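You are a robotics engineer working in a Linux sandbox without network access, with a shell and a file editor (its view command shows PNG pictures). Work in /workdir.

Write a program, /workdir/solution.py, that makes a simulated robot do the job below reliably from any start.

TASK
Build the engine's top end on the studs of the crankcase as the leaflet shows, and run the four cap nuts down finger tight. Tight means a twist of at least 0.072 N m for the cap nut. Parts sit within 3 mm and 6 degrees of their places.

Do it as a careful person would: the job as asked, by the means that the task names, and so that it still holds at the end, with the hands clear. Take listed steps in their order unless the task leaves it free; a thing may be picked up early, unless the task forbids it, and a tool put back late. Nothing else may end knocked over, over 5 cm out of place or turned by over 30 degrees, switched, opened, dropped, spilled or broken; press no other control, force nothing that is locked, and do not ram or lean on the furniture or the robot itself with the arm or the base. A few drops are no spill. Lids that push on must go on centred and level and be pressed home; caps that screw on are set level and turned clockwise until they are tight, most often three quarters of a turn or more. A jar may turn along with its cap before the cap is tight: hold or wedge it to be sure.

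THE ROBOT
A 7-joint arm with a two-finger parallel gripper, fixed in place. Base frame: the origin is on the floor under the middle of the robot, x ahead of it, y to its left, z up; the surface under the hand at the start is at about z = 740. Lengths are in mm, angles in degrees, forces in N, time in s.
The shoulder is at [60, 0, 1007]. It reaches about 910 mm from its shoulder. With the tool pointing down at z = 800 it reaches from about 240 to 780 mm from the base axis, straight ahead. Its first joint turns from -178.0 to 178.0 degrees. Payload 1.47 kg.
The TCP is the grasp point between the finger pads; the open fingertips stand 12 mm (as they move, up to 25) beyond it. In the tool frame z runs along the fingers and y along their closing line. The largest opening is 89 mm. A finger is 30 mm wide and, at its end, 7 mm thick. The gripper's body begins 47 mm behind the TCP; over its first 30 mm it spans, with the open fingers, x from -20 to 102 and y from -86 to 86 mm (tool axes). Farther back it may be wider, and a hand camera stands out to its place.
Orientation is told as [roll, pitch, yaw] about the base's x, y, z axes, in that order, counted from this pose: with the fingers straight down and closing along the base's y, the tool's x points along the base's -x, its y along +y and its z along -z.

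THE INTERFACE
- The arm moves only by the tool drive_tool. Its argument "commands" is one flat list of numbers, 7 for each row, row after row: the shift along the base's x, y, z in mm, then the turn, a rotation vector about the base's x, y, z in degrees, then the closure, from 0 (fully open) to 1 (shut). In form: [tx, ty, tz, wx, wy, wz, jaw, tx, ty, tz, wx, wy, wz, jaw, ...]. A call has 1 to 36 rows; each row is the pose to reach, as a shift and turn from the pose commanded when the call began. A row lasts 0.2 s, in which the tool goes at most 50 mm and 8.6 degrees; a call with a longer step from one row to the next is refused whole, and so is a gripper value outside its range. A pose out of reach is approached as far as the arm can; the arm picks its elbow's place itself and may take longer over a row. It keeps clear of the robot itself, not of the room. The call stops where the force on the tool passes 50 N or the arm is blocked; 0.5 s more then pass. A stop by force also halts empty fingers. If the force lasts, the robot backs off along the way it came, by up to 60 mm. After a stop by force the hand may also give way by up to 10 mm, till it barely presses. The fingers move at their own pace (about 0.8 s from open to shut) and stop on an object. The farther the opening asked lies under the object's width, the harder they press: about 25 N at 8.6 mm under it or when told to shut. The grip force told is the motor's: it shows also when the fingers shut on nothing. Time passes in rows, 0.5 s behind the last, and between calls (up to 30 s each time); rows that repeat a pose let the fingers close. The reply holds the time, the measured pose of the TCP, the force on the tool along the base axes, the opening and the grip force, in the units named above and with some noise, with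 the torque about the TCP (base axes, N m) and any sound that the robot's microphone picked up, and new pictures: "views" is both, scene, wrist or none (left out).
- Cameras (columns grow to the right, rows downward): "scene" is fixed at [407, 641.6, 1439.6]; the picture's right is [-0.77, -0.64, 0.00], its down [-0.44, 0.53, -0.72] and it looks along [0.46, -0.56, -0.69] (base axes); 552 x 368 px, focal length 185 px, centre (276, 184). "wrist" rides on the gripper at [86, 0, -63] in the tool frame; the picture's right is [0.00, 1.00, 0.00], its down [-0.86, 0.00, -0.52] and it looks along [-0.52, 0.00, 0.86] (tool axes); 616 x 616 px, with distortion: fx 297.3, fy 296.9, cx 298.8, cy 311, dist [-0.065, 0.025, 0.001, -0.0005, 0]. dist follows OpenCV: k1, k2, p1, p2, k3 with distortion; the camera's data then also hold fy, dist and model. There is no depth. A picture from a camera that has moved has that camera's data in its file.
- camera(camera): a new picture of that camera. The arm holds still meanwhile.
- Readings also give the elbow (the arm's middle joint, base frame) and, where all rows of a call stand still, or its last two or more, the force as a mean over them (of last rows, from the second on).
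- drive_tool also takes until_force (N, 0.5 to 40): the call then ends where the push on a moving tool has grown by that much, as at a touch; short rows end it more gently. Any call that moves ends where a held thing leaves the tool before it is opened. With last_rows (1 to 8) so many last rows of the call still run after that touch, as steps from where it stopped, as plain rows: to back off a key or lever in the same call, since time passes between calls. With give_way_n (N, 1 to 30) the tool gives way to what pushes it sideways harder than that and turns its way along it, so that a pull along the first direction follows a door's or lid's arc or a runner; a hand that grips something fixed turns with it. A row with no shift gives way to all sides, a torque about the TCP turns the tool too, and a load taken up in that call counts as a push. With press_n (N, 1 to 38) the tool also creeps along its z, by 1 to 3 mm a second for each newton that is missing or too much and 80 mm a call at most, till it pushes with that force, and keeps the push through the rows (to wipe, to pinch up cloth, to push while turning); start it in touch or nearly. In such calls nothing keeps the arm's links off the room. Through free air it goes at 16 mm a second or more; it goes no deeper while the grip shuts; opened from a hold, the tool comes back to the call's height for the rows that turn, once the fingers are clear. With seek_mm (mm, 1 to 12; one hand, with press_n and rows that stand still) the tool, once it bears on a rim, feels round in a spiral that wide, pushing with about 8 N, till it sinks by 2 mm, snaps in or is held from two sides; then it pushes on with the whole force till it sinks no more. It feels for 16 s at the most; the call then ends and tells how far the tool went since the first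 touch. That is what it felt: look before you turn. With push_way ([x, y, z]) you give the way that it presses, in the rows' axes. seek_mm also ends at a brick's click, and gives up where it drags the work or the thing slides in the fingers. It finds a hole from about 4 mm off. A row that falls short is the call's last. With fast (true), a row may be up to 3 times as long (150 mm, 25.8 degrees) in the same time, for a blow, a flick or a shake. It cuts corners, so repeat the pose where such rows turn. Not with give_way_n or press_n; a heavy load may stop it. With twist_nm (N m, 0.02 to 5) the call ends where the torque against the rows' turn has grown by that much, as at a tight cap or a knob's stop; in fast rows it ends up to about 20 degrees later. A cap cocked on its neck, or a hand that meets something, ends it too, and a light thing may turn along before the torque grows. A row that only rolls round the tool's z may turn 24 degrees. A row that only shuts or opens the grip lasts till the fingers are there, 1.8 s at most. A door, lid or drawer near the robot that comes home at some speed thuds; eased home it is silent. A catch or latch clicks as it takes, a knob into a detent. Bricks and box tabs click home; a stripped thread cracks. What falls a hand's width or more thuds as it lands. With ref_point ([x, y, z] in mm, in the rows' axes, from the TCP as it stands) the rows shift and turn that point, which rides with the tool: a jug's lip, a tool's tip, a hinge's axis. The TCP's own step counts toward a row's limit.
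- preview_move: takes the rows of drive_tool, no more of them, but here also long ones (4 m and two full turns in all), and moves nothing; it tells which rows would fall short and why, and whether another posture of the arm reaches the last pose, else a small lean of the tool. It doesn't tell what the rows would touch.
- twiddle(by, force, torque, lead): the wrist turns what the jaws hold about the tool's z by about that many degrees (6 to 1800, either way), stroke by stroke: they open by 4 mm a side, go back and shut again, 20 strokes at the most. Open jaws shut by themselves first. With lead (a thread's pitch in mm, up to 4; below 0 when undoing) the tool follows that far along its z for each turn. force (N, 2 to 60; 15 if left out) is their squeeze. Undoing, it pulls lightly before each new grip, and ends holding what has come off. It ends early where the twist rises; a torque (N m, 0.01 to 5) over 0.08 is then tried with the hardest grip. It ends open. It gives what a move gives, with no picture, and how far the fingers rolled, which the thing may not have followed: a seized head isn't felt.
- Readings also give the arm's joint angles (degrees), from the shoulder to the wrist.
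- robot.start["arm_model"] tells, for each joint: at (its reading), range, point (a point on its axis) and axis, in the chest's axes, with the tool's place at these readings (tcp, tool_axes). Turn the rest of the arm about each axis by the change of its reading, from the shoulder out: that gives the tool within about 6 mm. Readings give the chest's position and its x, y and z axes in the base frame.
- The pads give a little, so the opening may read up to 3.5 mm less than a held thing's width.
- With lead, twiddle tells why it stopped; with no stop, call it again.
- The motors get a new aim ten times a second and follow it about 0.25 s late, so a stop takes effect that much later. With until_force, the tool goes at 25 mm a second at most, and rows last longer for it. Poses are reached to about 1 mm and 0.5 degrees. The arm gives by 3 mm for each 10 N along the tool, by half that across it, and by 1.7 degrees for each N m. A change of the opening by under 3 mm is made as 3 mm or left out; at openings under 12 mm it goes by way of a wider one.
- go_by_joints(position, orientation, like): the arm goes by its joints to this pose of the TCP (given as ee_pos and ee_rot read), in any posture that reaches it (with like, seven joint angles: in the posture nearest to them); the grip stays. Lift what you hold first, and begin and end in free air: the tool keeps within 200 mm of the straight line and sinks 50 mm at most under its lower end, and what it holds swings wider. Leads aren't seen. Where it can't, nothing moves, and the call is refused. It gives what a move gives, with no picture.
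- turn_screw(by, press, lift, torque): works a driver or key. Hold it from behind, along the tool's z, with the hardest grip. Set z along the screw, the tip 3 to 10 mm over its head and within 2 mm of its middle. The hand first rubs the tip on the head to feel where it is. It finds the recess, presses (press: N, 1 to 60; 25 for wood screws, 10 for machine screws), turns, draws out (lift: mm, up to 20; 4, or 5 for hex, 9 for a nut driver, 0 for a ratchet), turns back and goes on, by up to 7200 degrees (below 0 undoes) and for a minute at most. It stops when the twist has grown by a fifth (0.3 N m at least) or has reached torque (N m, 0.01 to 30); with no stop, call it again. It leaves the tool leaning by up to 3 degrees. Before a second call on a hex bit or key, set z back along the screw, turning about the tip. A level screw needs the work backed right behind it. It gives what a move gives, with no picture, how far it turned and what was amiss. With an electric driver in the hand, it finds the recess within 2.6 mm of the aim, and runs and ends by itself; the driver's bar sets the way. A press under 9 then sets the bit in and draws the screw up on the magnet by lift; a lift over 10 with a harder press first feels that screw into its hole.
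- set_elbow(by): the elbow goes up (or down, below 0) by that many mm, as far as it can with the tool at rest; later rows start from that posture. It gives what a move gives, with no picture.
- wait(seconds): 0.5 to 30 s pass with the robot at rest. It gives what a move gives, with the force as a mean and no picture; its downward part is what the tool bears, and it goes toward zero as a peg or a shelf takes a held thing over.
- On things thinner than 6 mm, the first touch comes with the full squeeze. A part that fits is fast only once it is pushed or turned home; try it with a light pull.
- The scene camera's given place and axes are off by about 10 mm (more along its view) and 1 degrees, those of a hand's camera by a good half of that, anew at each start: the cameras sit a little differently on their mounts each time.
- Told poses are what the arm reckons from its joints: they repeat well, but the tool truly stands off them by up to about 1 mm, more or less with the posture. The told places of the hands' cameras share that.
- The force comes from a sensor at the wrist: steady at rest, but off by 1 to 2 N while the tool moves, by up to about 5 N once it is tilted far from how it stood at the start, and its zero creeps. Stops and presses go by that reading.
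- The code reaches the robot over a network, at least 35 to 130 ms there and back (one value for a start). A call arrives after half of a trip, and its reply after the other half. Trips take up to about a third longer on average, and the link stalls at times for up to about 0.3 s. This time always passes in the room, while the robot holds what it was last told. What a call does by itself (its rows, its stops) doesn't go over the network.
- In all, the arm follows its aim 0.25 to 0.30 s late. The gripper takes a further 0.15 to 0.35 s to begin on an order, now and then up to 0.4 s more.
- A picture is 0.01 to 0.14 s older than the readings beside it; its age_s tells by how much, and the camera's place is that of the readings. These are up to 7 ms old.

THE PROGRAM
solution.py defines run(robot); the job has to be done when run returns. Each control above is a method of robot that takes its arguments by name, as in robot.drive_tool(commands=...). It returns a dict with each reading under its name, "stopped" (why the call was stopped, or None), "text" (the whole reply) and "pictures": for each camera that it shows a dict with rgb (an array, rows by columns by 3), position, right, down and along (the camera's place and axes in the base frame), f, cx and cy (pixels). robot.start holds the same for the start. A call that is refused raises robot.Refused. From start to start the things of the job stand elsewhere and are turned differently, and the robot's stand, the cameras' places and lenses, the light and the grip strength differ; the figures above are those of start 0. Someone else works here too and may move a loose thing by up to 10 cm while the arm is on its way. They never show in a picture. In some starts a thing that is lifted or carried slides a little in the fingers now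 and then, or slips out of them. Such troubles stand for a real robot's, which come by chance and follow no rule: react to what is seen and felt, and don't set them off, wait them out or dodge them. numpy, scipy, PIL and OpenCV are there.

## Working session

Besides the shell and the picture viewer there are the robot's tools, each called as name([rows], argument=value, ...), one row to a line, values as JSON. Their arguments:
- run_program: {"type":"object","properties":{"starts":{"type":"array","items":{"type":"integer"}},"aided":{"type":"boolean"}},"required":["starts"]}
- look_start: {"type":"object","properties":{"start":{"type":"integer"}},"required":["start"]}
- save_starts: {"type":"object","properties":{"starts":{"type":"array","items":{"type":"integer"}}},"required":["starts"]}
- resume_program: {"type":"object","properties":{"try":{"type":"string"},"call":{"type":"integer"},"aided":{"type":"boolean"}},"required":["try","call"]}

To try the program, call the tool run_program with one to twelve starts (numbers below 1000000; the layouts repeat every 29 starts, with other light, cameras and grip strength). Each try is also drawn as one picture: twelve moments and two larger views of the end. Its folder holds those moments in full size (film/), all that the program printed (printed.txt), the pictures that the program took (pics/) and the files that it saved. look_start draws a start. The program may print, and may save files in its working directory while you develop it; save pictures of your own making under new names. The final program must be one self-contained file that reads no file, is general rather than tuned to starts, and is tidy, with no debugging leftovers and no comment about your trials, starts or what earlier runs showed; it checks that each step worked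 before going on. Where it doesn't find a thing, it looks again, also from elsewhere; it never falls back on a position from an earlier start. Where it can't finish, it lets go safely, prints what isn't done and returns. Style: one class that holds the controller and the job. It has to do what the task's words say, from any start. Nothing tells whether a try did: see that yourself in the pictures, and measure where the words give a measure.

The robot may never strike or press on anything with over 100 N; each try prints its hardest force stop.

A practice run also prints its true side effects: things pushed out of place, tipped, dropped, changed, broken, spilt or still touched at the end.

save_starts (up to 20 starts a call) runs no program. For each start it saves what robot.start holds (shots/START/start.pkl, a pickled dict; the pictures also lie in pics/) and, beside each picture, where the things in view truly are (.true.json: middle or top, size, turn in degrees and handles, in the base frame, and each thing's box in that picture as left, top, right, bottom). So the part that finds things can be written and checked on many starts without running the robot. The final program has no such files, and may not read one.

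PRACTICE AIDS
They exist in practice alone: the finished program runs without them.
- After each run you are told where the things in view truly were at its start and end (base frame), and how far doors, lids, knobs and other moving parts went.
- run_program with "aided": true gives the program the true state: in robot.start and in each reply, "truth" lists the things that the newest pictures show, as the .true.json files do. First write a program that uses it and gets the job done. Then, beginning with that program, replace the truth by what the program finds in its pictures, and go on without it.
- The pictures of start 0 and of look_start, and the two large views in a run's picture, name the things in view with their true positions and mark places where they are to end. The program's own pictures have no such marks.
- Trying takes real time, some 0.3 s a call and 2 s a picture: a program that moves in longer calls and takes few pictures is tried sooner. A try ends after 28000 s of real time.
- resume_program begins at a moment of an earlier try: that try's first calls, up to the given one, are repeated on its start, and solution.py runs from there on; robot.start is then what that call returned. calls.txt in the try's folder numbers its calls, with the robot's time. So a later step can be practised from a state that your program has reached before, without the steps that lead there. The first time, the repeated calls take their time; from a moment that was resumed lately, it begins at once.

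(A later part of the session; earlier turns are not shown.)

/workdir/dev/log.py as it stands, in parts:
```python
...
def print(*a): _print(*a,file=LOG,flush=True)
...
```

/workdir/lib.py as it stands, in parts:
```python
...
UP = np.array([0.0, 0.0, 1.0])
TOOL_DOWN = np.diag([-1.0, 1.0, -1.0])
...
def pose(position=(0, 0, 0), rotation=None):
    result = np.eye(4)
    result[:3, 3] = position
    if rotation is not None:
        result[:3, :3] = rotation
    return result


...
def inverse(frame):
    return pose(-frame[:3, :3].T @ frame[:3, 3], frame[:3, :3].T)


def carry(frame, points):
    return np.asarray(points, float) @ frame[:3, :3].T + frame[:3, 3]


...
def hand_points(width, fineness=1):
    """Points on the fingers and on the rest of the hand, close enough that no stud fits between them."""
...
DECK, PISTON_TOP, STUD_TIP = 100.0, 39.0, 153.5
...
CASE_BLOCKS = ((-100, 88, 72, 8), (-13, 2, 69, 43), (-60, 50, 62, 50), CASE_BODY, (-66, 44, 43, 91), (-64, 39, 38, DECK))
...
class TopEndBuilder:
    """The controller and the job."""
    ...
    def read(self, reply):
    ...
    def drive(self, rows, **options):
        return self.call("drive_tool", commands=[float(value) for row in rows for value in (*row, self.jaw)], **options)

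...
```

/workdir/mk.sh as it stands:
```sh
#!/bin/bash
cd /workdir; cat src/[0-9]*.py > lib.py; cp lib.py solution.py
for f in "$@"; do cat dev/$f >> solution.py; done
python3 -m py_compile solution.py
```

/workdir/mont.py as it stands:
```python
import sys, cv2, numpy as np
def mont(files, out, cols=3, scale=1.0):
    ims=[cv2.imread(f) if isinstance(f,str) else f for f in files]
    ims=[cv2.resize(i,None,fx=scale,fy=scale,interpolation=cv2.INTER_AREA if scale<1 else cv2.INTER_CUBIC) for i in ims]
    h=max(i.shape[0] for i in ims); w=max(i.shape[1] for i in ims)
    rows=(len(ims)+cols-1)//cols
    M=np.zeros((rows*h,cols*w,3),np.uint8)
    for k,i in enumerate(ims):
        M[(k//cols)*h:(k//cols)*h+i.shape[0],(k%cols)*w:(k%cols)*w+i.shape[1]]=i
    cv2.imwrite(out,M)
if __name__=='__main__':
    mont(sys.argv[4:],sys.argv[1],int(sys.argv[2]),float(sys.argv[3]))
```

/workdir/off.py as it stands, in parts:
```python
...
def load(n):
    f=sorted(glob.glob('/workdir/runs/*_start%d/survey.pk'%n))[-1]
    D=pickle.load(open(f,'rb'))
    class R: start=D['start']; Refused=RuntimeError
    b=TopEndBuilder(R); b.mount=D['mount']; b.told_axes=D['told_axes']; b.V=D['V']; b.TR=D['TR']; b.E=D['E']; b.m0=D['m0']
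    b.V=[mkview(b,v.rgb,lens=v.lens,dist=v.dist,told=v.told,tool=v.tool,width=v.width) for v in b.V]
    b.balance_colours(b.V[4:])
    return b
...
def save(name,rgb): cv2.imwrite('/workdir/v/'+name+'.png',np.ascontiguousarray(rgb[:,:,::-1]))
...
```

```bash
cd /workdir && ls runs/064_start278/pics | tr '\n' ' ' | cut -c1-1500; echo; grep -n "camera\|views" runs/064_start278/calls.txt | sed -n 1,5p; cat off.py | head -60
```

```text
000_scene.json 000_scene.png 000_wrist.json 000_wrist.png 001_wrist.json 001_wrist.png 004_wrist.json 004_wrist.png 006_wrist.json 006_wrist.png 009_wrist.json 009_wrist.png 014_wrist.json 014_wrist.png 017_wrist.json 017_wrist.png 022_wrist.json 022_wrist.png 025_wrist.json 025_wrist.png 029_wrist.json 029_wrist.png 033_wrist.json 033_wrist.png 038_wrist.json 038_wrist.png 043_wrist.json 043_wrist.png 048_wrist.json 048_wrist.png 051_wrist.json 051_wrist.png 053_wrist.json 053_wrist.png 056_wrist.json 056_wrist.png 060_wrist.json 060_wrist.png 066_wrist.json 066_wrist.png 081_wrist.json 081_wrist.png 086_wrist.json 086_wrist.png 091_wrist.json 091_wrist.png 095_wrist.json 095_wrist.png 1006_wrist.json 1006_wrist.png 1031_wrist.json 1031_wrist.png 1034_wrist.json 1034_wrist.png 1037_wrist.json 1037_wrist.png 1041_wrist.json 1041_wrist.png 1049_wrist.json 1049_wrist.png 104_wrist.json 104_wrist.png 1059_wrist.json 1059_wrist.png 1082_wrist.json 1082_wrist.png 1084_wrist.json 1084_wrist.png 1087_wrist.json 1087_wrist.png 1089_wrist.json 1089_wrist.png 1096_wrist.json 1096_wrist.png 1119_wrist.json 1119_wrist.png 1121_wrist.json 1121_wrist.png 1128_wrist.json 1128_wrist.png 1138_wrist.json 1138_wrist.png 115_wrist.json 115_wrist.png 1160_wrist.json 1160_wrist.png 1162_wrist.json 1162_wrist.png 1165_wrist.json 1165_wrist.png 1167_wrist.json 1167_wrist.png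 1174_wrist.json 1174_wrist.png 1199_wrist.json 1199_wrist.png 1202_wrist.json 1202_wrist.png 1212_wrist.json 1212_wrist.png 12

import pickle,glob,sys,time,importlib
from lib import *
import lib
def _setarea(s,k,v):
    object.__setattr__(s,k,v)
    if k=='area' and v is not None: object.__setattr__(s,'to_cells',shifted(inverse(v),(*AREA,740.)))
TopEndBuilder.__setattr__=_setarea
def mkview(b,rgb,**k):
    v=b.develop(b.expose(rgb,**k)); v.rgb=rgb; return v
np.set_printoptions(precision=2,suppress=True,linewidth=200)
from mont import mont
def load(n):
    f=sorted(glob.glob('/workdir/runs/*_start%d/survey.pk'%n))[-1]
    D=pickle.load(open(f,'rb'))
    class R: start=D['start']; Refused=RuntimeError
    b=TopEndBuilder(R); b.mount=D['mount']; b.told_axes=D['told_axes']; b.V=D['V']; b.TR=D['TR']; b.E=D['E']; b.m0=D['m0']
    b.V=[mkview(b,v.rgb,lens=v.lens,dist=v.dist,told=v.told,tool=v.tool,width=v.width) for v in b.V]
    b.balance_colours(b.V[4:])
    return b
def have(): return sorted({int(f.split('start')[1].split('/')[0]) for f in glob.glob('/workdir/runs/*/survey.pk')})
def save(name,rgb): cv2.imwrite('/workdir/v/'+name+'.png',np.ascontiguousarray(rgb[:,:,::-1]))
def tile(ims,cols):
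    ims=list(ims)
    h=max(i.shape[0] for i in ims); w=max(i.shape[1] for i in ims)
    ims=[np.pad(i,((0,h-i.shape[0]),(0,w-i.shape[1]),(0,0))) for i in ims]
    while len(ims)%cols: ims.append(np.zeros_like(ims[0]))
    return np.vstack([np.hstack(ims[k:k+cols]) for k in range(0,len(ims),cols)])
def oldview(b,f):
    D=pickle.load(open(f,'rb')); p=D['pic']
    told=Rotation.from_matrix(np.array([p['right'],p['down'],p['along']]).T).as_matrix()
    tool=pose(D['ee_pos'],Rotation.from_euler('xyz',D['ee_rot'],degrees=True).as_matrix()@TOOL_DOWN)
    lens=np.array([[p['f'],0,p['cx']],[0,p['fy'],p['cy']],[0,0,1]])
    return b.develop(Record(rgb=np.ascontiguousarray(p['rgb']),lens=lens,dist=np.array(p['dist'],float),told=pose(tool[:3,3],told),tool=tool,width=D['width']))
def rect(b,v,F,hx,hy,step=.2,grid=10):
    P=b.lattice(F,hx,hy,step); im=b.sample(v.rgb,b.project(v,P),cv2.INTER_CUBIC).copy()
    if grid:
        for x in np.arange(-(hx//grid)*grid,hx,grid):
            for y in np.arange(-(hy//grid)*grid,hy,grid): cv2.circle(im,(int(round((x+hx)/step)),int(round((y+hy)/step))),2 if x or y else 4,(0,255,255),-1)
    return im[::-1]
def draw(b,v,P,im=None,col=(255,0,255),sc=1):
    im=cv2.resize(v.rgb,None,fx=sc,fy=sc,interpolation=cv2.INTER_CUBIC) if im is None else im
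    for p in b.project(v,P):
        cv2.circle(im,tuple(np.round(((p+.5)*sc-.5)*16).astype(int).tolist()),12,col,-1,cv2.LINE_AA,4)
    return im
NAMES={'base gasket':(BASE_GASKET,12.4),'fire ring gasket':(FIRE_GASKET,12.4),'cover gasket':(COVER_GASKET,12.4),'new cylinder barrel':(BARREL,7.9),'new cylinder head':(HEAD,7.9),'finned cam cover':(COVER,12.4)}
def truepose(t):
    return flat(*t['centre'][:2],t['foot_top_z'][1],t['yaw'])@pose((NAMES[t['name']][1],0,0))
class Plot:
    def __init__(s,x0,x1,y0,y1,w=500,h=400,g=.2):
        s.r=(x0,x1,y0,y1); s.im=np.full((h,w,3),255,np.uint8); s.w,s.h=w,h
        for x in np.arange(np.ceil(x0/g)*g,x1,g): a=s.p(x,y0); cv2.line(s.im,(a[0],0),(a[0],h),(220,)*3); cv2.putText(s.im,'%.1f'%x,(a[0],h-3),0,.35,(0,0,0))
        for y in np.arange(np.ceil(y0/g)*g,y1,g): a=s.p(x0,y); cv2.line(s.im,(0,a[1]),(w,a[1]),(220,)*3); cv2.putText(s.im,'%.1f'%y,(0,a[1]),0,.35,(0,0,0))
    def p(s,x,y): x0,x1,y0,y1=s.r; return int((x-x0)/(x1-x0)*s.w),int((y1-y)/(y1-y0)*s.h)
    def dots(s,X,Y,c):
        for x,y in zip(X,Y): cv2.circle(s.im,s.p(x,y),1,c,-1)
PARTS={'base gasket':BASE_GASKET,'fire ring gasket':FIRE_GASKET,'cover gasket':COVER_GASKET,'new cylinder barrel':BARREL,'new cylinder head':HEAD,'finned cam cover':COVER,'hollow dowel':DOWEL,'cap nut':NUT,'new camshaft':CAMSHAFT,'dowel block':BLOCK,'gasket rest':RACK}
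def truecentre(b,t):
    if t.part.profile is not None: return b.middle(t.part,t.pose)
    off={BARREL.name:7.9,HEAD.name:7.9,BLOCK.name:0,RACK.name:0}.get(t.part.name,12.4)
    return carry(t.pose,(-off,0,-t.part.height/2))
```

```bash
cd /workdir && python3 -c "
from PIL import Image
import glob
fs=['runs/064_start278/pics/%s_wrist.png'%n for n in (335,378,425)]
import os
print([os.path.exists(f) for f in fs], sorted(f.split('/')[-1] for f in glob.glob('runs/064_start278/pics/3[0-9][0-9]_wrist.png')))
ims=[Image.open(f) for f in fs if os.path.exists(f)]
W=Image.new('RGB',(616*len(ims),616))
for i,m in enumerate(ims): W.paste(m,(616*i,0))
W.save('v/a.png')"
```

```text
[False, False, False] ['310_wrist.png', '313_wrist.png', '317_wrist.png', '320_wrist.png', '330_wrist.png', '341_wrist.png', '353_wrist.png', '356_wrist.png', '359_wrist.png', '365_wrist.png', '376_wrist.png', '383_wrist.png', '386_wrist.png', '388_wrist.png', '391_wrist.png', '394_wrist.png', '396_wrist.png', '399_wrist.png']Traceback (most recent call last):
    fh = fp.fileno()
         ^^^^^^^^^
AttributeError: '_idat' object has no attribute 'fileno'

During handling of the above exception, another exception occurred:

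Traceback (most recent call last):
  File "<string>", line 10, in <module>
    W.save('v/a.png')
    ~~~~~~^^^^^^^^^^^
ValueError: cannot write empty image
```

View /workdir/v/a.png

```bash
cd /workdir && python3 -c "
from PIL import Image
fs=['runs/064_start278/pics/%s_wrist.png'%n for n in (320,330,376)]
ims=[Image.open(f) for f in fs]
W=Image.new('RGB',(616*len(ims),616))
for i,m in enumerate(ims): W.paste(m,(616*i,0))
W.save('v/a.png')"
```

```text
(no output)
```

View /workdir/v/a.png

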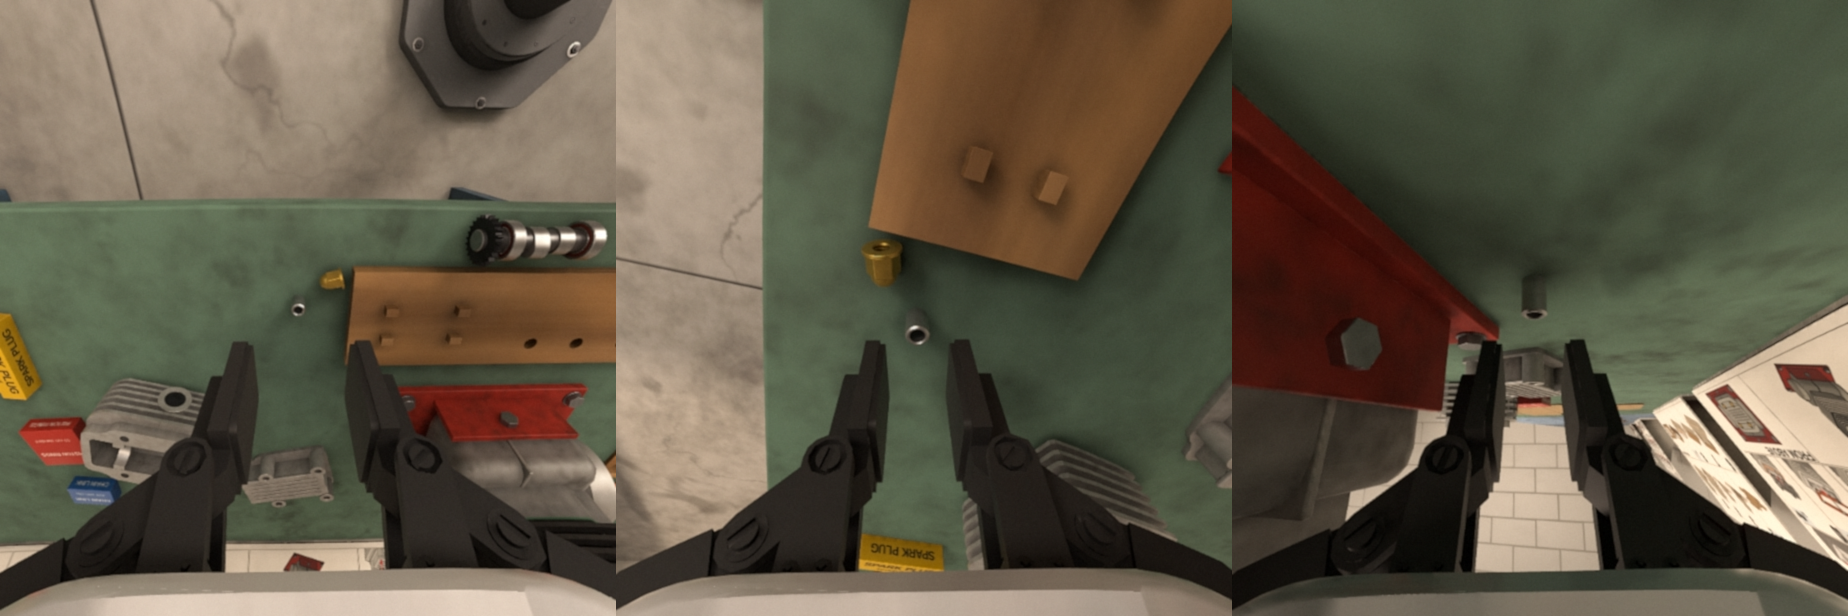

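```bash
cd /workdir && python3 -c "
from PIL import Image
fs=['runs/064_start278/pics/%s_wrist.png'%n for n in (353,356,359,365)]
ims=[Image.open(f) for f in fs]
W=Image.new('RGB',(616*2,616*2))
for i,m in enumerate(ims): W.paste(m,(616*(i%2),616*(i//2)))
W.save('v/a.png')"; sed -n 75,161p src/05_parts.py; cat src/45_relief.py
```

```text
                  [boss[np.abs(boss[:, 1]) > 22] for boss in BOSSES] + HOLES
                  + both_sides([(-58.4, 0), (-58.4, 21.5), (-35, 21.5)]) + both_sides([(-21, 21.5), (21, 21.5)])
                  + both_sides([(31.5, 0), (31.5, 19)]),
                  [[box(-63, 38, 37, -21, depth=4)], [box(-59, 32, 22)]] + [[boss[:, :3]] for boss in BOSSES])
BLOCK = flat_part("block", 12.0,
                  both_sides([(-145, 0), (-145, 42), (145, 42), (145, 0)])
                  + [ring(x, 20, 5.1) for x in (-128, -88, -48, -8)],
                  [[box(-145, 145, 42)]] + [[box(x - 5, x + 5, 3.5, 7, y)] for x in (62, 116) for y in (-11, 11)])
RACK = flat_part("rack", 12.0,
                 [stroke([(side * 52, y - 4), (side * 66, y - 4), (side * 66, y + 4), (side * 52, y + 4)])
                  for y in RAILS for side in (-1, 1)]
                 + [stroke([(x, -130), (x, 130)], -6) for x in (-64, -54, 54, 64)],
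                 [[box(-66, 66, 4, 0, y)] for y in RAILS] + [[box(x - 5, x + 5, 139, -5)] for x in (-59, 59)])
CASE_BODY = (-66, 52, 55, 81)
CASE_BLOCKS = ((-100, 88, 72, 8), (-13, 2, 69, 43), (-60, 50, 62, 50), CASE_BODY, (-66, 44, 43, 91), (-64, 39, 38, DECK))
CASE_POSTS = ([(x, y, 7.5, 14) for x in (-88, 76) for y in (-60, 60)] + [(x, y, 3, DECK + STUD_TIP) for x, y in STUDS]
              + [(0, 0, 25, DECK + PISTON_TOP)])
CRANKCASE = flat_part("crankcase", DECK, RIM + TUNNEL + [ring(0, 0, 25.0, PISTON_TOP)],
                      [[box(left, right, half, top - DECK)] for left, right, half, top in CASE_BLOCKS]
                      + [[ring(x, y, radius, top - DECK)[:, :3]] for x, y, radius, top in CASE_POSTS])
DRUM_SIZES, DRUM_AXIS = ((52, 74, 34), (-88, -66, 38), (-93, -88, 9)), -50.0
DRUMS = flat_part("the crankcase's round ends", 0.0, RIM,
                  [[box(left, right, radius * bearing(angle)[0], DRUM_AXIS + radius * bearing(angle + 15)[1])]
                   for left, right, radius in DRUM_SIZES for angle in range(0, 90, 15)])
FIXTURES = (CRANKCASE, DRUMS, BLOCK, RACK)
DOWEL = turned_part("dowel", 0.35, [(0, 5), (16, 5)], [(0, 5), (16, 5), (16, 3.4), (0, 3.4)])
NUT = turned_part("cap nut", 0.6, [(0, 7.7), (1.5, 7.7), (1.5, 6.5), (9.5, 6.5), (9.5, 6), (10.5, 6), (12.8, 5.55),
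                              (14.7, 4.25), (16, 2.3), (16.5, 0.3)], [(0, 7.7), (1.5, 7.7), (9.5, 6.5)])
CAMSHAFT = turned_part("camshaft", 0.35, [(-39, 15.5), (-34, 15.5), (-34, 7), (-23, 7), (-23, 13), (-15, 13), (-15, 7),
                                    (-5, 7), (-5, 10), (5, 10), (5, 7), (13, 7), (13, 10), (23, 10), (23, 7), (31, 7),
                                    (31, 13), (39, 13)],
                       [(-39, 15.5), (-34, 15.5), (-23, 13), (-15, 13), (-5, 10), (5, 10), (13, 10), (23, 10),
                        (31, 13), (39, 13)])
SPROCKET = np.vstack([ring(0, 0, radius, -36.5)[:, :3] for radius in (10, 13)])
END_FOR_END = pose((0, 0, 16), TOOL_DOWN)
GASKETS, CASTINGS = (BASE_GASKET, FIRE_GASKET, COVER_GASKET), (BARREL, HEAD, COVER)
STACK = ([(DOWEL, pose((*stud, -8))) for stud in STUDS[:2]]
         + [(BASE_GASKET, pose((0, 0, 1))), (BARREL, pose((0, 0, 65)))]
         + [(DOWEL, pose((*stud, 57))) for stud in STUDS[:2]]
         + [(FIRE_GASKET, pose((0, 0, 66.5))), (HEAD, pose((0, 0, 118.5))),
            (CAMSHAFT, pose((-14.3, 0, 118), ON_ITS_SIDE)), (COVER_GASKET, pose((0, 0, 119.5))),
            (COVER, pose((0, 0, 144.5)))]
         + [(NUT, pose((*stud, 144.5))) for stud in STUDS])
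STRIPS = {BASE_GASKET: (10, 9), FIRE_GASKET: (13, 12), COVER_GASKET: (10, 18.5)}
TOUCH_SPOTS = {COVER: [(-45, 0, 0), (-12, 0, 0), (20, 0, 0)], BARREL: [(0, -31, 0), (0, 31, 0), (32, 0, 0), (-34, 0, 0)],
               HEAD: [(0, -28, 0), (0, 28, 0), (33, 0, 0)]}
DRAG_PRESS = {BARREL: 20, HEAD: 20, COVER: 9}
METALS = {NUT: brass_of, DOWEL: steel_of, **dict.fromkeys(CASTINGS, casting_of)}
FINS = both_sides([(-63, 0), (-62, 25), (-58, 35), (-51, 41), (-38, 45), (0, 46), (43, 45), (47, 40), (47.5, 0)])
HULLS = {BARREL: [prism_of(RIM, 0, -64), prism_of(FINS, -4, -60), prism_of([ring(0, 0, 28)], -64, -76)],
         HEAD: [prism_of(RIM, 0, -52), prism_of(FINS, -11, -49)],
         COVER: [prism_of(RIM, -21, -25), box(-59, 32, 22, depth=21)] + [prism_of([boss], 0, -21) for boss in BOSSES]}
UNDERSIDES = {BARREL: [((0, 0, -71), way, 72, 56) for way in (0, 90)], HEAD: [((-59.4, 0, -45), 90, 14, 7.4)],
              COVER: [((-59.4, 0, -22), 90, 22, 7.4)]}
TOPPLES = [spin(turn) for turn in ((90, 0, 0), (-90, 0, 0), (0, 90, 0), (0, -90, 0), (180, 0, 0), (0, 0, 0))]
NUT_LYING, NUT_LEANING = 98.0, 33.0
RESTS = {NUT: {0: 0, 10: 0.3, 20: 1, 30: 2.5, NUT_LYING: 7, 80: 8, 120: 8},
         DOWEL: {0: 0, 10: 1, 18: 3, 90: 7}, CAMSHAFT: {90: 0}}
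LEAFLET_LEAN, LEAFLET_HEIGHT = 26.0, 270.0
MARGINS, CRAMPED = (1, 3, 6, 10, 16, 24), (3.0, 1.2, 0.4, 0.0)
BOWL = np.vstack([ring(0, 0, np.sin(angle), -np.cos(angle))[:, :3] for angle in np.radians([10, 30, 50, 70, 90])])
FOREARM = np.array([(0, 28), (0, 62), (45, 20), (45, 60), (90, 15), (90, 55), (135, 30), (180, 8), (225, 0), (270, 0)]
                   + [(along, -8) for along in (0, 30, 60, 90, 135, 180)])
JOINT_RESERVE = np.array([(57, 57), (10, 10), (10, 10), (18, 15), (15, 15), (10, 10), (0, 0)])
TALLEST, CRUISE, CEILING, FARTHEST = 85.0, 310.0, 440.0, 930.0
HOVER, SLANT_IN, WITHDRAWAL, DOWEL_FALL = 22.0, 35.0, 60.0, 26.0
DETOUR, AWKWARD = 7.0, 25.0
ASKEW, TOPPLED = 12.0, 55.0
NUT_TWIST = 0.12
PRESSING_WIDTH, ARM_GIVE = 65.0, 0.15
AREA, SEARCHED = np.array([560, 460]), np.array([400, 320])


@functools.cache
def bulk(part):
    """Points all over a part's outside, or over the box that holds it."""
    cloud = np.vstack([solid[0] for solid in part.solids])
    if part.profile is not None:
        return cloud
    low, high = cloud.min(0), cloud.max(0)
    xs, ys = (np.linspace(a, b, int((b - a) / 12) + 2) for a, b in zip(low[:2], high))
    return np.array(list(itertools.product(xs, ys, (-part.height, 0))))


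def tilted(thing, least):
    """Whether a thing is a casting that is tilted by more than so much."""
    return thing.part in CASTINGS and angle_between(thing.pose[:3, 2], UP) > least

    # ------------------------------------------------------------------ the relief of the bench

    def cells(self, points):
        """Column and row in the relief, which has a cell for each square millimetre."""
        return carry(self.to_cells, points)[..., :2]

    def lookup(self, relief, points):
        cells = np.clip(np.round(self.cells(points)).astype(int), 0, 2 * AREA)
        return relief[cells[..., 1], cells[..., 0]]

    def headroom(self, relief, frame, points):
        """The least height over the relief of points that are given in a frame."""
        frame = np.float32(self.to_cells @ frame)
        column, row, z = frame[:3, :3] @ points.T + frame[:3, 3:]
        cells = cv2.remap(relief, column[None], row[None], cv2.INTER_NEAREST, borderMode=cv2.BORDER_REPLICATE)
        return float((z - cells[0]).min())

    def relief(self, without=()):
        """The height of whatever stands at each place."""
        heights = self.ground.copy()
        for thing in self.things:
            if thing in without:
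                continue
            for solid in thing.part.solids:
                clouds = [carry(thing.pose, cloud) for cloud in solid]
                outlines = [cv2.convexHull(np.round(16 * self.cells(cloud)).astype(np.int32)) for cloud in clouds]
                left, low, width, height = np.array(cv2.boundingRect(outlines[0])) // 16 + (0, 0, 2, 2)
                patch = heights[max(low, 0):max(low + height, 0), max(left, 0):max(left + width, 0)]
                if patch.size:
                    outlines = [outline - 16 * np.int32([max(left, 0), max(low, 0)]) for outline in outlines]
                    top = cv2.fillPoly(np.zeros_like(patch), outlines, clouds[0][:, 2].max(), shift=4)
                    np.maximum(patch, top, out=patch)
        return heights

    def in_sight(self, relief, eye, points):
        """Whether nothing in the relief stands between the eye and each point."""
        rays = points[..., None, :] + np.arange(12, 200, 8.0)[:, None] * unit(eye - points)[..., None, :]
        return np.all(self.lookup(relief, rays) < rays[..., 2], -1)

    def chart_clutter(self, views):
        """Enters all that is neither bare bench nor a known thing: the leaflets, far off, and low clutter."""
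        grid = self.lattice(self.area, *AREA, 4)
        bare = np.zeros(grid.shape[:2], np.uint8)
        for view in views:
            shades, seen = self.rectify(view, grid)
            tint = tint_of(shades)
            bare += seen & (tint[..., 0] < 0.5 * tint[..., 1] - 0.13)
        bare = cv2.morphologyEx((bare > 1).astype(np.uint8), cv2.MORPH_OPEN, disc(1))
        wide = cv2.morphologyEx(bare, cv2.MORPH_OPEN, disc(3))
        top = cv2.fillConvexPoly(np.zeros_like(bare), cv2.convexHull(cv2.findNonZero(wide)), 1)
        self.ground[:] = self.bench
        known = cv2.dilate((self.lookup(self.relief(), grid) > self.bench).astype(np.uint8), disc(3))
        clutter = cv2.morphologyEx(top * (1 - bare) * (1 - known), cv2.MORPH_OPEN, disc(2))
        far = cv2.morphologyEx((1 - bare) * (1 - known), cv2.MORPH_OPEN, disc(8))
        far[:(AREA[1] + 150) // 4] = 0
        slope = np.cumsum(np.maximum.accumulate(far, 0), 0) * 4 / np.tan(np.radians(LEAFLET_LEAN))
        heights = np.maximum(22.0 * clutter, np.minimum(slope, LEAFLET_HEIGHT))
        self.ground[:] = self.bench + cv2.resize(heights, self.ground.shape[::-1], interpolation=cv2.INTER_NEAREST)
        self.bench_top = cv2.resize(top, self.ground.shape[::-1], interpolation=cv2.INTER_NEAREST)

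    def chart(self, without=()):
        """The relief, widened by each of the margins."""
        layers = [self.relief(without)]
        for growth in np.diff(MARGINS, prepend=0):
            layers.append(cv2.dilate(layers[-1], disc(growth)))
        return layers[1:]

    def close_chart(self, without):
        """A chart for tight places: its first layer has no margin."""
        return [self.relief(without)] + self.chart(without)

    def leeway(self, chart, tool, width, level, joints=None, load=None):
        """How far the hand could sink before it comes too near to anything; wider margins at a higher level."""
        fingers, body = hand_points(round(width))
        groups = [(tool, fingers, level, 0.5), (tool, body, level + 1, MARGINS[level + 1])]
        if load is not None:
            groups.append((tool, np.float32(load), level + 1, 0.0))
        if joints is not None:
            _, points, axes = self.forward(joints)
            hub = carry(tool, [(0, 0, z) for z in (-175, -210, -245, -280)])
            balls = np.vstack([hub, (hub[1] + points[5]) / 2, points[5] - FOREARM @ axes[4:6]])
            groups.append((pose(), np.float32(balls[:, None] + 42 * BOWL).reshape(-1, 3), max(level + 1, 2), 6.0))
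        return min(self.headroom(chart[layer], frame, points) - under for frame, points, layer, under in groups)

    def drum_gap(self, points):
        """How near points come to the crankcase's round ends, which overhang its plate."""
        x, y, z = carry(inverse(self.engine), points).T
        return min(np.maximum(np.hypot(y, z - DRUM_AXIS) - radius, np.maximum(left - x, x - right)).min()
                   for left, right, radius in DRUM_SIZES)

    def case_gap(self, tool, width, fineness=3):
        """How near the hand comes to any part of the crankcase; below zero, how deep it is in it."""
        points = carry(tool, np.vstack(hand_points(round(width), fineness)))
        x, y, z = (carry(inverse(self.engine), points) + DECK * UP).T
        gaps = [np.max([left - x, x - right, np.abs(y) - half, z - top], 0) for left, right, half, top in CASE_BLOCKS]
        gaps += [np.maximum(np.hypot(x - a, y - b) - radius, z - top) for a, b, radius, top in CASE_POSTS]
        return min(np.min(gaps), self.drum_gap(points))
```

View /workdir/v/a.png

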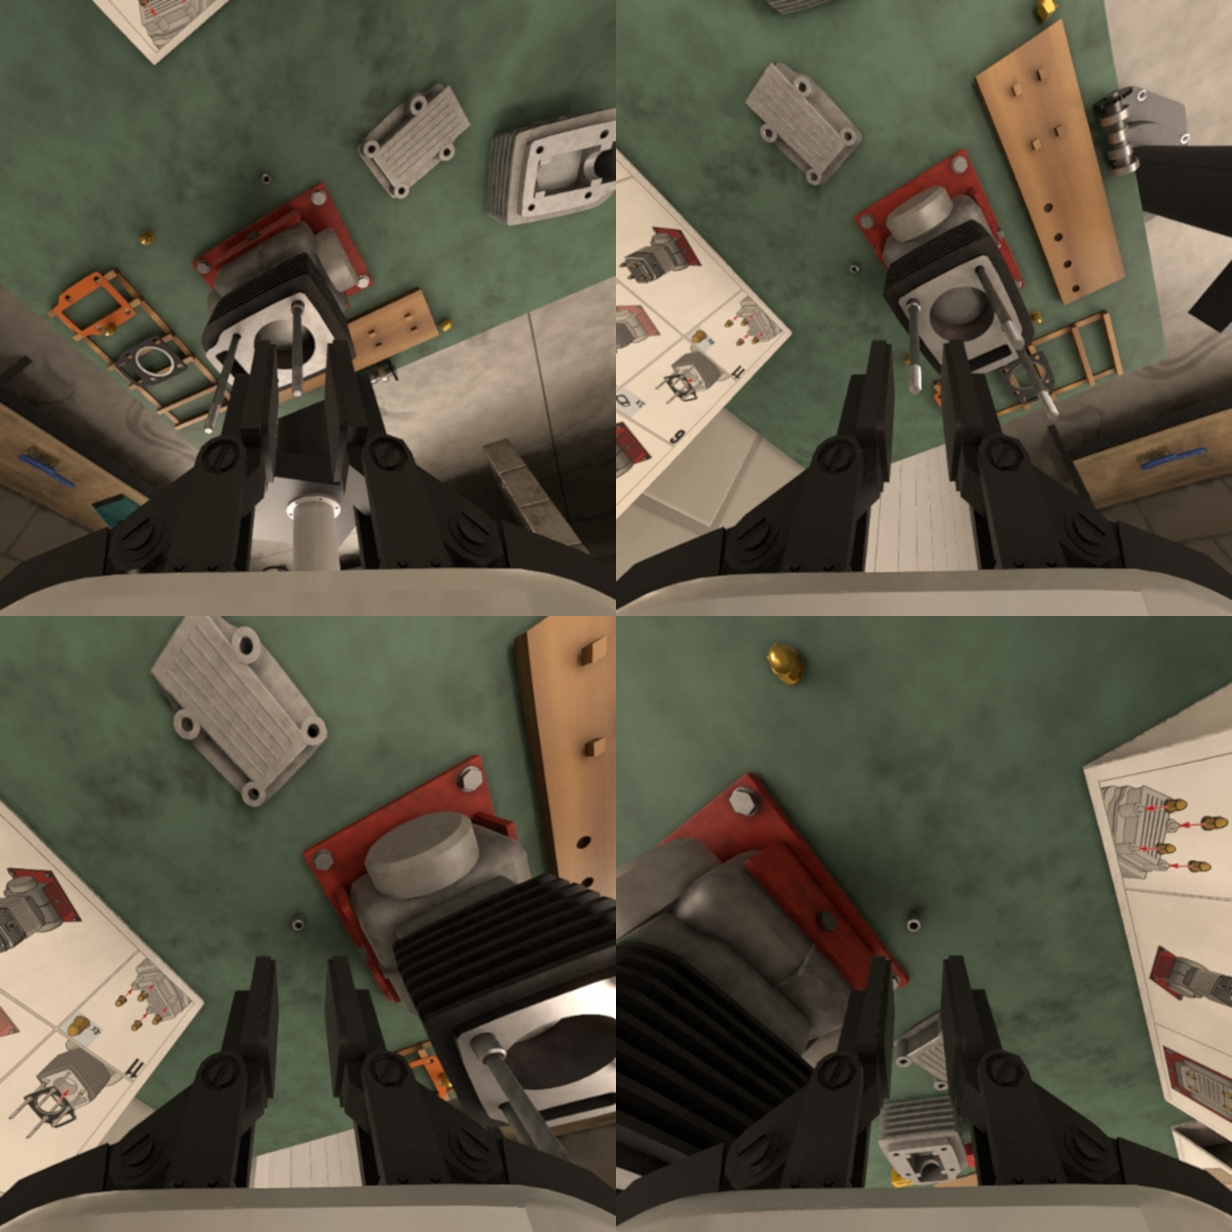

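```bash
cd /workdir && ./mk.sh >/dev/null; sed -n 60,120p off.py; cat > /tmp/p1.py <<'EOF'
from off import *
import re
D=pickle.load(open('runs/064_start278/meta.pk','rb'))
class R: start=D['start']; Refused=RuntimeError
b=TopEndBuilder(R); b.engine=D['engine']; b.area=D['area']
print(inverse(b.engine)@b.area)
for l in open('runs/064_start278/moves.txt'):
    m=re.match(r'(336|379|426|467|512|561) drive.*? t [\d.]+ (\[.*?\]) (\[.*?\]) F (\[.*?\]) w ([\d.]+)',l)
    if m:
        T=pose(eval(m[2]),Rotation.from_euler('xyz',eval(m[3]),degrees=True).as_matrix()@TOOL_DOWN)
        P=np.vstack(hand_points(23,3)); W=carry(inverse(b.engine)@T,P)+DECK*UP
        x,y,z=W.T
        gaps=np.array([np.max([left-x,x-right,np.abs(y)-half,z-top],0) for left,right,half,top in CASE_BLOCKS])
        k,i=np.unravel_index(gaps.argmin(),gaps.shape)
        print(m[1],carry(inverse(b.engine),T[:3,3])+DECK*UP,'gap %.1f'%gaps.min(),k,W[i],P[i],b.engine[:3,:3].T@eval(m[4]))
EOF
cp /tmp/p1.py p1.py; python3 p1.py; rm p1.py
```

```text
    return carry(t.pose,(-off,0,-t.part.height/2))
def compare(b,t,TR):
    c=truecentre(b,t); T=[q for q in TR if PARTS.get(q['name']) is t.part]
    if not T: return None,None
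    q=min(T,key=lambda q:np.linalg.norm(q['centre']-c)); return c-q['centre'],q
BY={p.name:p for p in list(PARTS.values())+[CRANKCASE,DRUMS]}
def run(name):
    d=sorted(glob.glob('/workdir/runs/%s'%name))[-1]
    D=pickle.load(open(d+'/meta.pk','rb'))
    class R: start=D['start']; Refused=RuntimeError
    b=TopEndBuilder(R); b.mount,b.told_axes,b.area,b.engine=D['mount'],D['told_axes'],D['area'],D['engine']; b.M=D['meta']; b.dir=d
    for m,f in zip(b.M,sorted(glob.glob(d+'/pics/*_wrist.png'),key=lambda f:int(f.split('/')[-1].split('_')[0]))[1:]): m['file']=f
    b.ground,b.bench_top=pickle.load(open(d+'/ground.pk','rb'))
    b.balance_colours([getview(b,m) for m in b.M[:12]])
    return b
def getview(b,m):
    f=m['file']
    v=mkview(b,np.ascontiguousarray(cv2.imread(f)[:,:,::-1]),lens=m['lens'],dist=m['dist'],told=m['told'],tool=m['tool'],width=m['width']); v.n=m['n']; return v
def state(b,m):
    b.things=[Record(part=BY[k],pose=p,relaid=0) for k,p,_ in m['things']]; b.built=[t for t,(_,_,x) in zip(b.things,m['things']) if x]
    b.built=[t for t in b.built if t.part is not CRANKCASE]
    if not any(t.part is DRUMS for t in b.things): b.things.append(Record(part=DRUMS,pose=b.engine))
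    b.drums=[t for t in b.things if t.part is DRUMS][0]
    b.tool=b.aim=m['tool']; b.joints=m['joints']; b.width=m['width']
def crop(b,v,P,half=40,size=300):
    c=b.project(v,np.asarray(P,float)); st=v.lens[0,0]/carry(inverse(v.eye),P)[2]*2*half/size
    px=c+st*(np.moveaxis(np.mgrid[:size,:size][::-1],0,-1)-size/2)
    im=b.sample(v.rgb,px,cv2.INTER_CUBIC).copy()
    def dots(Q,col=(255,0,255)):
        for p in (b.project(v,Q)-c)/st+size/2: cv2.circle(im,tuple(np.round(p*16).astype(int).tolist()),10,col,-1,cv2.LINE_AA,4)
    return im,dots
[[   1.      0.05    0.     -1.58]
 [  -0.05    1.      0.    -19.84]
 [   0.      0.      1.   -100.  ]
 [   0.      0.      0.      1.  ]]
336 [ 30.82 108.33  42.9 ] gap 9.2 3 [-5.57 64.16 89.11] [ -8.   -52.5  -50.89] [-0.49  0.64  0.2 ]
379 [ 31.95 107.76  45.1 ] gap 9.2 3 [-7.39 64.16 89.39] [  8.    52.5  -50.89] [ 0.08  3.75 -0.5 ]
426 [ 22.83 109.69  35.  ] gap 3.8 1 [-16.79  72.8   45.82] [ -5.09  46.02 -30.06] [ 0.07 -0.78  0.9 ]
467 [ 30.11 108.75  41.1 ] gap 9.5 3 [-8.26 64.45 89.43] [ -8.   -53.17 -53.67] [-0.06  4.03 -0.4 ]
512 [ 31.88 107.83  44.1 ] gap 9.6 3 [-8.81 64.59 89.53] [  8.    52.83 -52.28] [ 0.79  4.45 -0.2 ]
561 [ 22.41 109.41  34.9 ] gap 4.0 1 [-16.66  72.49  46.96] [ -3.64  46.02 -30.06] [ 0.42 -0.57  1.3 ]
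```

```bash
cd /workdir && cat > p1.py <<'EOF'
from off import *
import re
D=pickle.load(open('runs/064_start278/meta.pk','rb'))
E=D['engine']
for l in open('runs/064_start278/moves.txt'):
    m=re.match(r'(336|379|426|467|512|561|60[0-9]) drive.*? t [\d.]+ (\[.*?\]) (\[.*?\]) F (\[.*?\]) w ([\d.]+)',l)
    if m:
        T=pose(eval(m[2]),Rotation.from_euler('xyz',eval(m[3]),degrees=True).as_matrix()@TOOL_DOWN)
        P=np.vstack(hand_points(23,3)); W=carry(inverse(E)@T,P)+DECK*UP
        x,y,z=W.T
        print(m[1],m[5],[ (Z,round(float(y[(z<Z)&(x>-66)&(x<52)].min(initial=200)),1)) for Z in (40,50,60,70,80,90,100,120,140,165)])
EOF
python3 p1.py; rm p1.py; grep -h -A12 '"name": "crankcase' shots/0/*.true.json 2>/dev/null| head -40
```

```text
336 22.4 [(40, 83.3), (50, 80.8), (60, 75.9), (70, 66.6), (80, 65.0), (90, 64.2), (100, 63.9), (120, 63.9), (140, 63.9), (165, 63.9)]
379 22.4 [(40, 83.1), (50, 80.4), (60, 75.5), (70, 66.6), (80, 64.9), (90, 64.2), (100, 62.6), (120, 62.6), (140, 62.6), (165, 62.6)]
426 22.7 [(40, 78.2), (50, 70.8), (60, 69.7), (70, 69.6), (80, 69.6), (90, 69.5), (100, 69.5), (120, 69.5), (140, 69.5), (165, 69.5)]
467 22.1 [(40, 83.7), (50, 80.3), (60, 75.7), (70, 66.4), (80, 65.3), (90, 64.5), (100, 64.4), (120, 64.4), (140, 64.4), (165, 64.4)]
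512 22.1 [(40, 83.0), (50, 80.2), (60, 75.5), (70, 66.7), (80, 65.3), (90, 64.6), (100, 63.1), (120, 63.1), (140, 63.1), (165, 63.1)]
561 22.7 [(40, 77.9), (50, 70.7), (60, 69.6), (70, 69.6), (80, 69.6), (90, 69.4), (100, 69.4), (120, 69.4), (140, 69.4), (165, 69.4)]
600 18.8 [(40, 73.7), (50, 69.5), (60, 66.4), (70, 66.2), (80, 61.6), (90, 61.6), (100, 61.6), (120, 61.6), (140, 61.6), (165, 61.6)]
601 10.1 [(40, 73.7), (50, 69.5), (60, 66.4), (70, 66.2), (80, 61.6), (90, 61.6), (100, 61.6), (120, 61.6), (140, 61.6), (165, 61.6)]
602 10.1 [(40, 73.7), (50, 69.5), (60, 66.4), (70, 66.2), (80, 61.6), (90, 61.6), (100, 61.6), (120, 61.6), (140, 61.6), (165, 61.6)]
603 10.1 [(40, 74.5), (50, 73.6), (60, 73.6), (70, 71.5), (80, 66.6), (90, 66.3), (100, 61.5), (120, 61.5), (140, 61.5), (165, 61.5)]
604 10.1 [(40, 200.0), (50, 200.0), (60, 82.0), (70, 74.2), (80, 74.2), (90, 74.2), (100, 70.2), (120, 66.9), (140, 62.0), (165, 62.0)]
605 10.1 [(40, 200.0), (50, 200.0), (60, 200.0), (70, 200.0), (80, 200.0), (90, 200.0), (100, 200.0), (120, 200.0), (140, 76.4), (165, 74.7)]
606 10.1 [(40, 200.0), (50, 200.0), (60, 200.0), (70, 200.0), (80, 200.0), (90, 200.0), (100, 200.0), (120, 200.0), (140, 200.0), (165, 200.0)]
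607 10.1 [(40, 200.0), (50, 200.0), (60, 200.0), (70, 200.0), (80, 200.0), (90, 200.0), (100, 200.0), (120, 200.0), (140, 200.0), (165, 200.0)]
608 10.1 [(40, 200.0), (50, 200.0), (60, 200.0), (70, 200.0), (80, 200.0), (90, 200.0), (100, 200.0), (120, 200.0), (140, 200.0), (165, 200.0)]
```

```bash
cd /workdir && cat > p1.py <<'EOF'
from off import *
import re,os
for d in sorted(glob.glob('runs/0[456]*_start*')):
    if not os.path.exists(d+'/moves.txt') or not os.path.exists(d+'/meta.pk'): continue
    try: E=pickle.load(open(d+'/meta.pk','rb'))['engine']
    except Exception: continue
    if E is None: continue
    L=open(d+'/moves.txt').read().split('\n'); last=-9
    for k,l in enumerate(L):
        m=re.match(r'(\d+) drive.*? t [\d.]+ (\[.*?\]) (\[.*?\]) F (\[.*?\]) w ([\d.]+)',l)
        if not m or 'until_force\': 6' not in l: continue
        p=eval(m[2])
        if p[2]>830 or np.hypot(*(p-E[:3,3])[:2])>170: continue
        T=pose(p,Rotation.from_euler('xyz',eval(m[3]),degrees=True).as_matrix()@TOOL_DOWN)
        P=np.vstack(hand_points(round(float(m[5])),1)); x,y,z=(carry(inverse(E)@T,P)+DECK*UP).T
        r=[round(float(np.abs(y)[(z<Z)&(x>-58)&(x<48)].min(initial=200)),1) for Z in (50,60,70,80,90)]
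        if r[-1]<72: print(d[5:],m[1],'STOP' if not re.match(r'\d+ ',L[k+1]) else 'ok',m[5],carry(inverse(E),p).round(),r,np.round(E[:3,:3].T@eval(m[4]),1))
EOF
python3 p1.py; rm p1.py
```

```text
041_start70 263 ok 23.2 [ 74. -88. -65.] [71.8, 71.8, 71.8, 71.8, 66.7] [-0.1  0.1  0. ]
041_start71 510 ok 58.0 [ 66. 137. -69.] [91.3, 85.5, 73.9, 72.0, 70.1] [0.5 0.1 0.5]
041_start71 551 ok 19.6 [  19. -109.  -59.] [84.8, 73.8, 68.0, 60.5, 54.0] [0.4 0.1 0.4]
042_start105 571 ok 88.9 [ 88. -88. -73.] [66.8, 66.8, 66.8, 66.8, 66.8] [ 0.6 -0.2 -0.5]
042_start88 119 ok 22.5 [-43. -89. -68.] [65.0, 65.0, 65.0, 65.0, 65.0] [ 0.   0.  -0.2]
042_start89 98 ok 22.7 [ 45. -99. -68.] [71.9, 71.9, 71.9, 71.9, 71.9] [ 1.6 -0.8  0.6]
042_start89 308 ok 22.7 [ 74. 106. -72.] [81.3, 79.8, 79.8, 74.0, 71.8] [ 0.  -0.8  1. ]
042_start98 904 ok 19.6 [  43. -100.  -66.] [70.7, 70.7, 70.7, 70.7, 70.7] [ 1.  -0.4 -0.9]
044_start118 64 ok 23.2 [ 47. -89. -69.] [64.9, 64.9, 64.9, 64.9, 64.9] [-0.5 -0.1 -0.3]
044_start127 866 ok 26.2 [ 42. -95. -69.] [66.6, 66.6, 66.6, 66.6, 66.6] [-0.8  0.6  0.7]
044_start129 61 ok 26.5 [  18. -110.  -60.] [83.7, 77.1, 75.1, 74.1, 67.6] [-0.1  0.2  0.5]
044_start129 563 ok 57.5 [ 67. 138. -70.] [92.6, 86.0, 75.3, 73.5, 69.8] [-0.2 -0.4  0.6]
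044_start130 60 ok 22.8 [-64. 108. -70.] [78.4, 73.8, 73.8, 73.2, 69.8] [0.6 0.  0.2]
050_start158 649 ok 19.6 [  19. -110.  -59.] [85.7, 74.8, 69.0, 61.4, 55.0] [-1.   0.3 -0.5]
050_start22 843 ok 20.1 [-17. 101. -72.] [74.1, 73.0, 72.6, 67.8, 67.8] [ 0.2 -0.1 -0.2]
050_start23 801 ok 29.9 [-103.  -89.  -72.] [200.0, 76.9, 76.9, 73.3, 70.8] [-0.1  0.8 -0.4]
050_start24 93 ok 22.9 [-22. 102. -71.] [69.3, 69.3, 69.3, 69.3, 69.3] [ 0.8 -0.2  0.5]
050_start26 1181 ok 27.7 [ 70. -91. -70.] [67.5, 67.5, 67.5, 67.5, 67.5] [ 0.1 -0.1  0.3]
051_start26 17 ok 27.2 [  8. -89. -70.] [66.2, 66.2, 66.2, 66.2, 66.2] [ 0.3 -0.3 -0.2]
054_start167 87 ok 18.9 [ 82.  51. -60.] [200.0, 200.0, 200.0, 62.8, 62.8] [-0.4 -0.4 -0.2]
054_start167 384 ok 22.8 [-71. 116. -72.] [93.6, 93.6, 93.6, 67.0, 66.9] [-0.1  0.   0. ]
054_start167 851 ok 19.2 [-17. 100. -72.] [73.9, 72.8, 72.4, 67.4, 67.4] [0.  0.6 0.7]
054_start171 917 ok 27.6 [ 70. -94. -71.] [70.4, 70.4, 70.4, 70.4, 70.4] [-1.3 -1.3 -1. ]
054_start171 1000 ok 30.4 [ 28. -94. -69.] [64.6, 64.6, 64.6, 64.6, 64.6] [-1.  -1.4 -0.7]
054_start175 117 ok 22.9 [-43. -90. -69.] [65.8, 65.8, 65.8, 65.8, 65.8] [-0.2  0.6  0.8]
054_start183 788 ok 26.4 [-85. -91. -73.] [75.0, 75.0, 75.0, 71.0, 68.6] [ 0.  -0.1 -0.3]
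054_start192 499 ok 88.8 [ 89. -88. -72.] [68.1, 68.1, 68.1, 68.1, 68.1] [ 0.6 -0.  -0.3]
060_start205 282 ok 22.7 [ 47. -93. -68.] [65.3, 65.3, 65.3, 65.3, 65.3] [0.8 0.4 0. ]
060_start208 212 STOP 80.4 [ 29. 150. -68.] [99.7, 88.3, 82.3, 72.8, 70.5] [-0.1 -0.1 -0.7]
060_start208 540 ok 88.8 [ 30. 150. -76.] [84.1, 75.5, 65.6, 62.9, 60.2] [-0.2  0.4 -0.4]
060_start209 788 ok 25.3 [ -75. -116.  -59.] [100.7, 84.6, 81.6, 80.6, 66.1] [ 0.   0.3 -0.4]
060_start217 105 ok 22.8 [-64. 108. -70.] [79.9, 73.7, 73.7, 73.2, 69.8] [ 1.  -1.1 -0.1]
062_start233 76 ok 19.9 [ 68. -65. -61.] [69.4, 69.4, 69.4, 69.4, 69.4] [ 0.1 -0.5  0.2]
062_start233 496 ok 19.9 [-45. -94. -68.] [63.3, 63.3, 63.3, 63.3, 63.3] [ 0.9 -1.9  0.5]
062_start243 823 ok 26.4 [ 42. -95. -68.] [66.9, 66.9, 66.9, 66.9, 66.9] [ 1.8 -0.9  0.4]
062_start245 558 ok 19.4 [  19. -109.  -58.] [85.6, 74.6, 68.8, 61.5, 54.3] [ 0.4 -0.2 -0.1]
062_start245 959 ok 25.2 [-25. -95. -68.] [63.4, 63.4, 63.4, 63.4, 63.4] [1.3 0.5 0.1]
062_start250 487 ok 88.9 [ 88. -88. -74.] [68.3, 68.3, 68.3, 68.3, 68.3] [-0.2  0.8  0.1]
062_start258 881 ok 30.1 [ 43. -94. -70.] [68.7, 68.7, 68.7, 68.7, 68.7] [ 0.6 -0.3 -0.6]
063_start258 18 ok 24.8 [  7. -90. -73.] [74.1, 74.1, 74.1, 70.2, 67.8] [-0.3  0.1  0.3]
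064_start278 336 STOP 22.4 [ 31. 108. -57.] [81.1, 77.0, 67.0, 65.5, 64.6] [-0.5  0.6  0.2]
064_start278 379 STOP 22.4 [ 32. 108. -55.] [82.0, 76.6, 67.5, 65.4, 64.6] [ 0.1  3.7 -0.5]
064_start278 426 STOP 22.7 [ 23. 110. -65.] [71.2, 69.7, 69.6, 69.6, 69.5] [ 0.1 -0.8  0.9]
064_start278 467 STOP 22.1 [ 30. 109. -59.] [81.3, 76.6, 67.4, 66.0, 65.1] [-0.1  4.  -0.4]
064_start278 512 STOP 22.1 [ 32. 108. -56.] [80.9, 76.1, 67.1, 65.8, 65.1] [ 0.8  4.5 -0.2]
064_start278 561 STOP 22.7 [ 22. 109. -65.] [71.1, 69.6, 69.6, 69.6, 69.4] [ 0.4 -0.6  1.3]
064_start278 599 ok 18.8 [ 35. 102. -67.] [71.4, 68.0, 67.2, 61.7, 61.7] [ 0.7 -0.6  0.5]
064_start279 535 ok 88.4 [ 88. -88. -74.] [68.1, 68.1, 68.1, 68.1, 68.1] [-0.1 -0.2 -0.3]
064_start283 1292 ok 20.0 [-12.  99. -68.] [70.6, 66.1, 64.4, 63.7, 61.9] [-0.4  0.2 -0.4]
064_start287 54 ok 26.0 [  8. -91. -70.] [69.8, 69.8, 69.8, 69.8, 69.8] [-0.8 -0.1  0.5]
064_start287 721 ok 27.2 [ 70. -92. -70.] [67.9, 67.9, 67.9, 67.9, 67.9] [-0.7  1.  -1.9]
```

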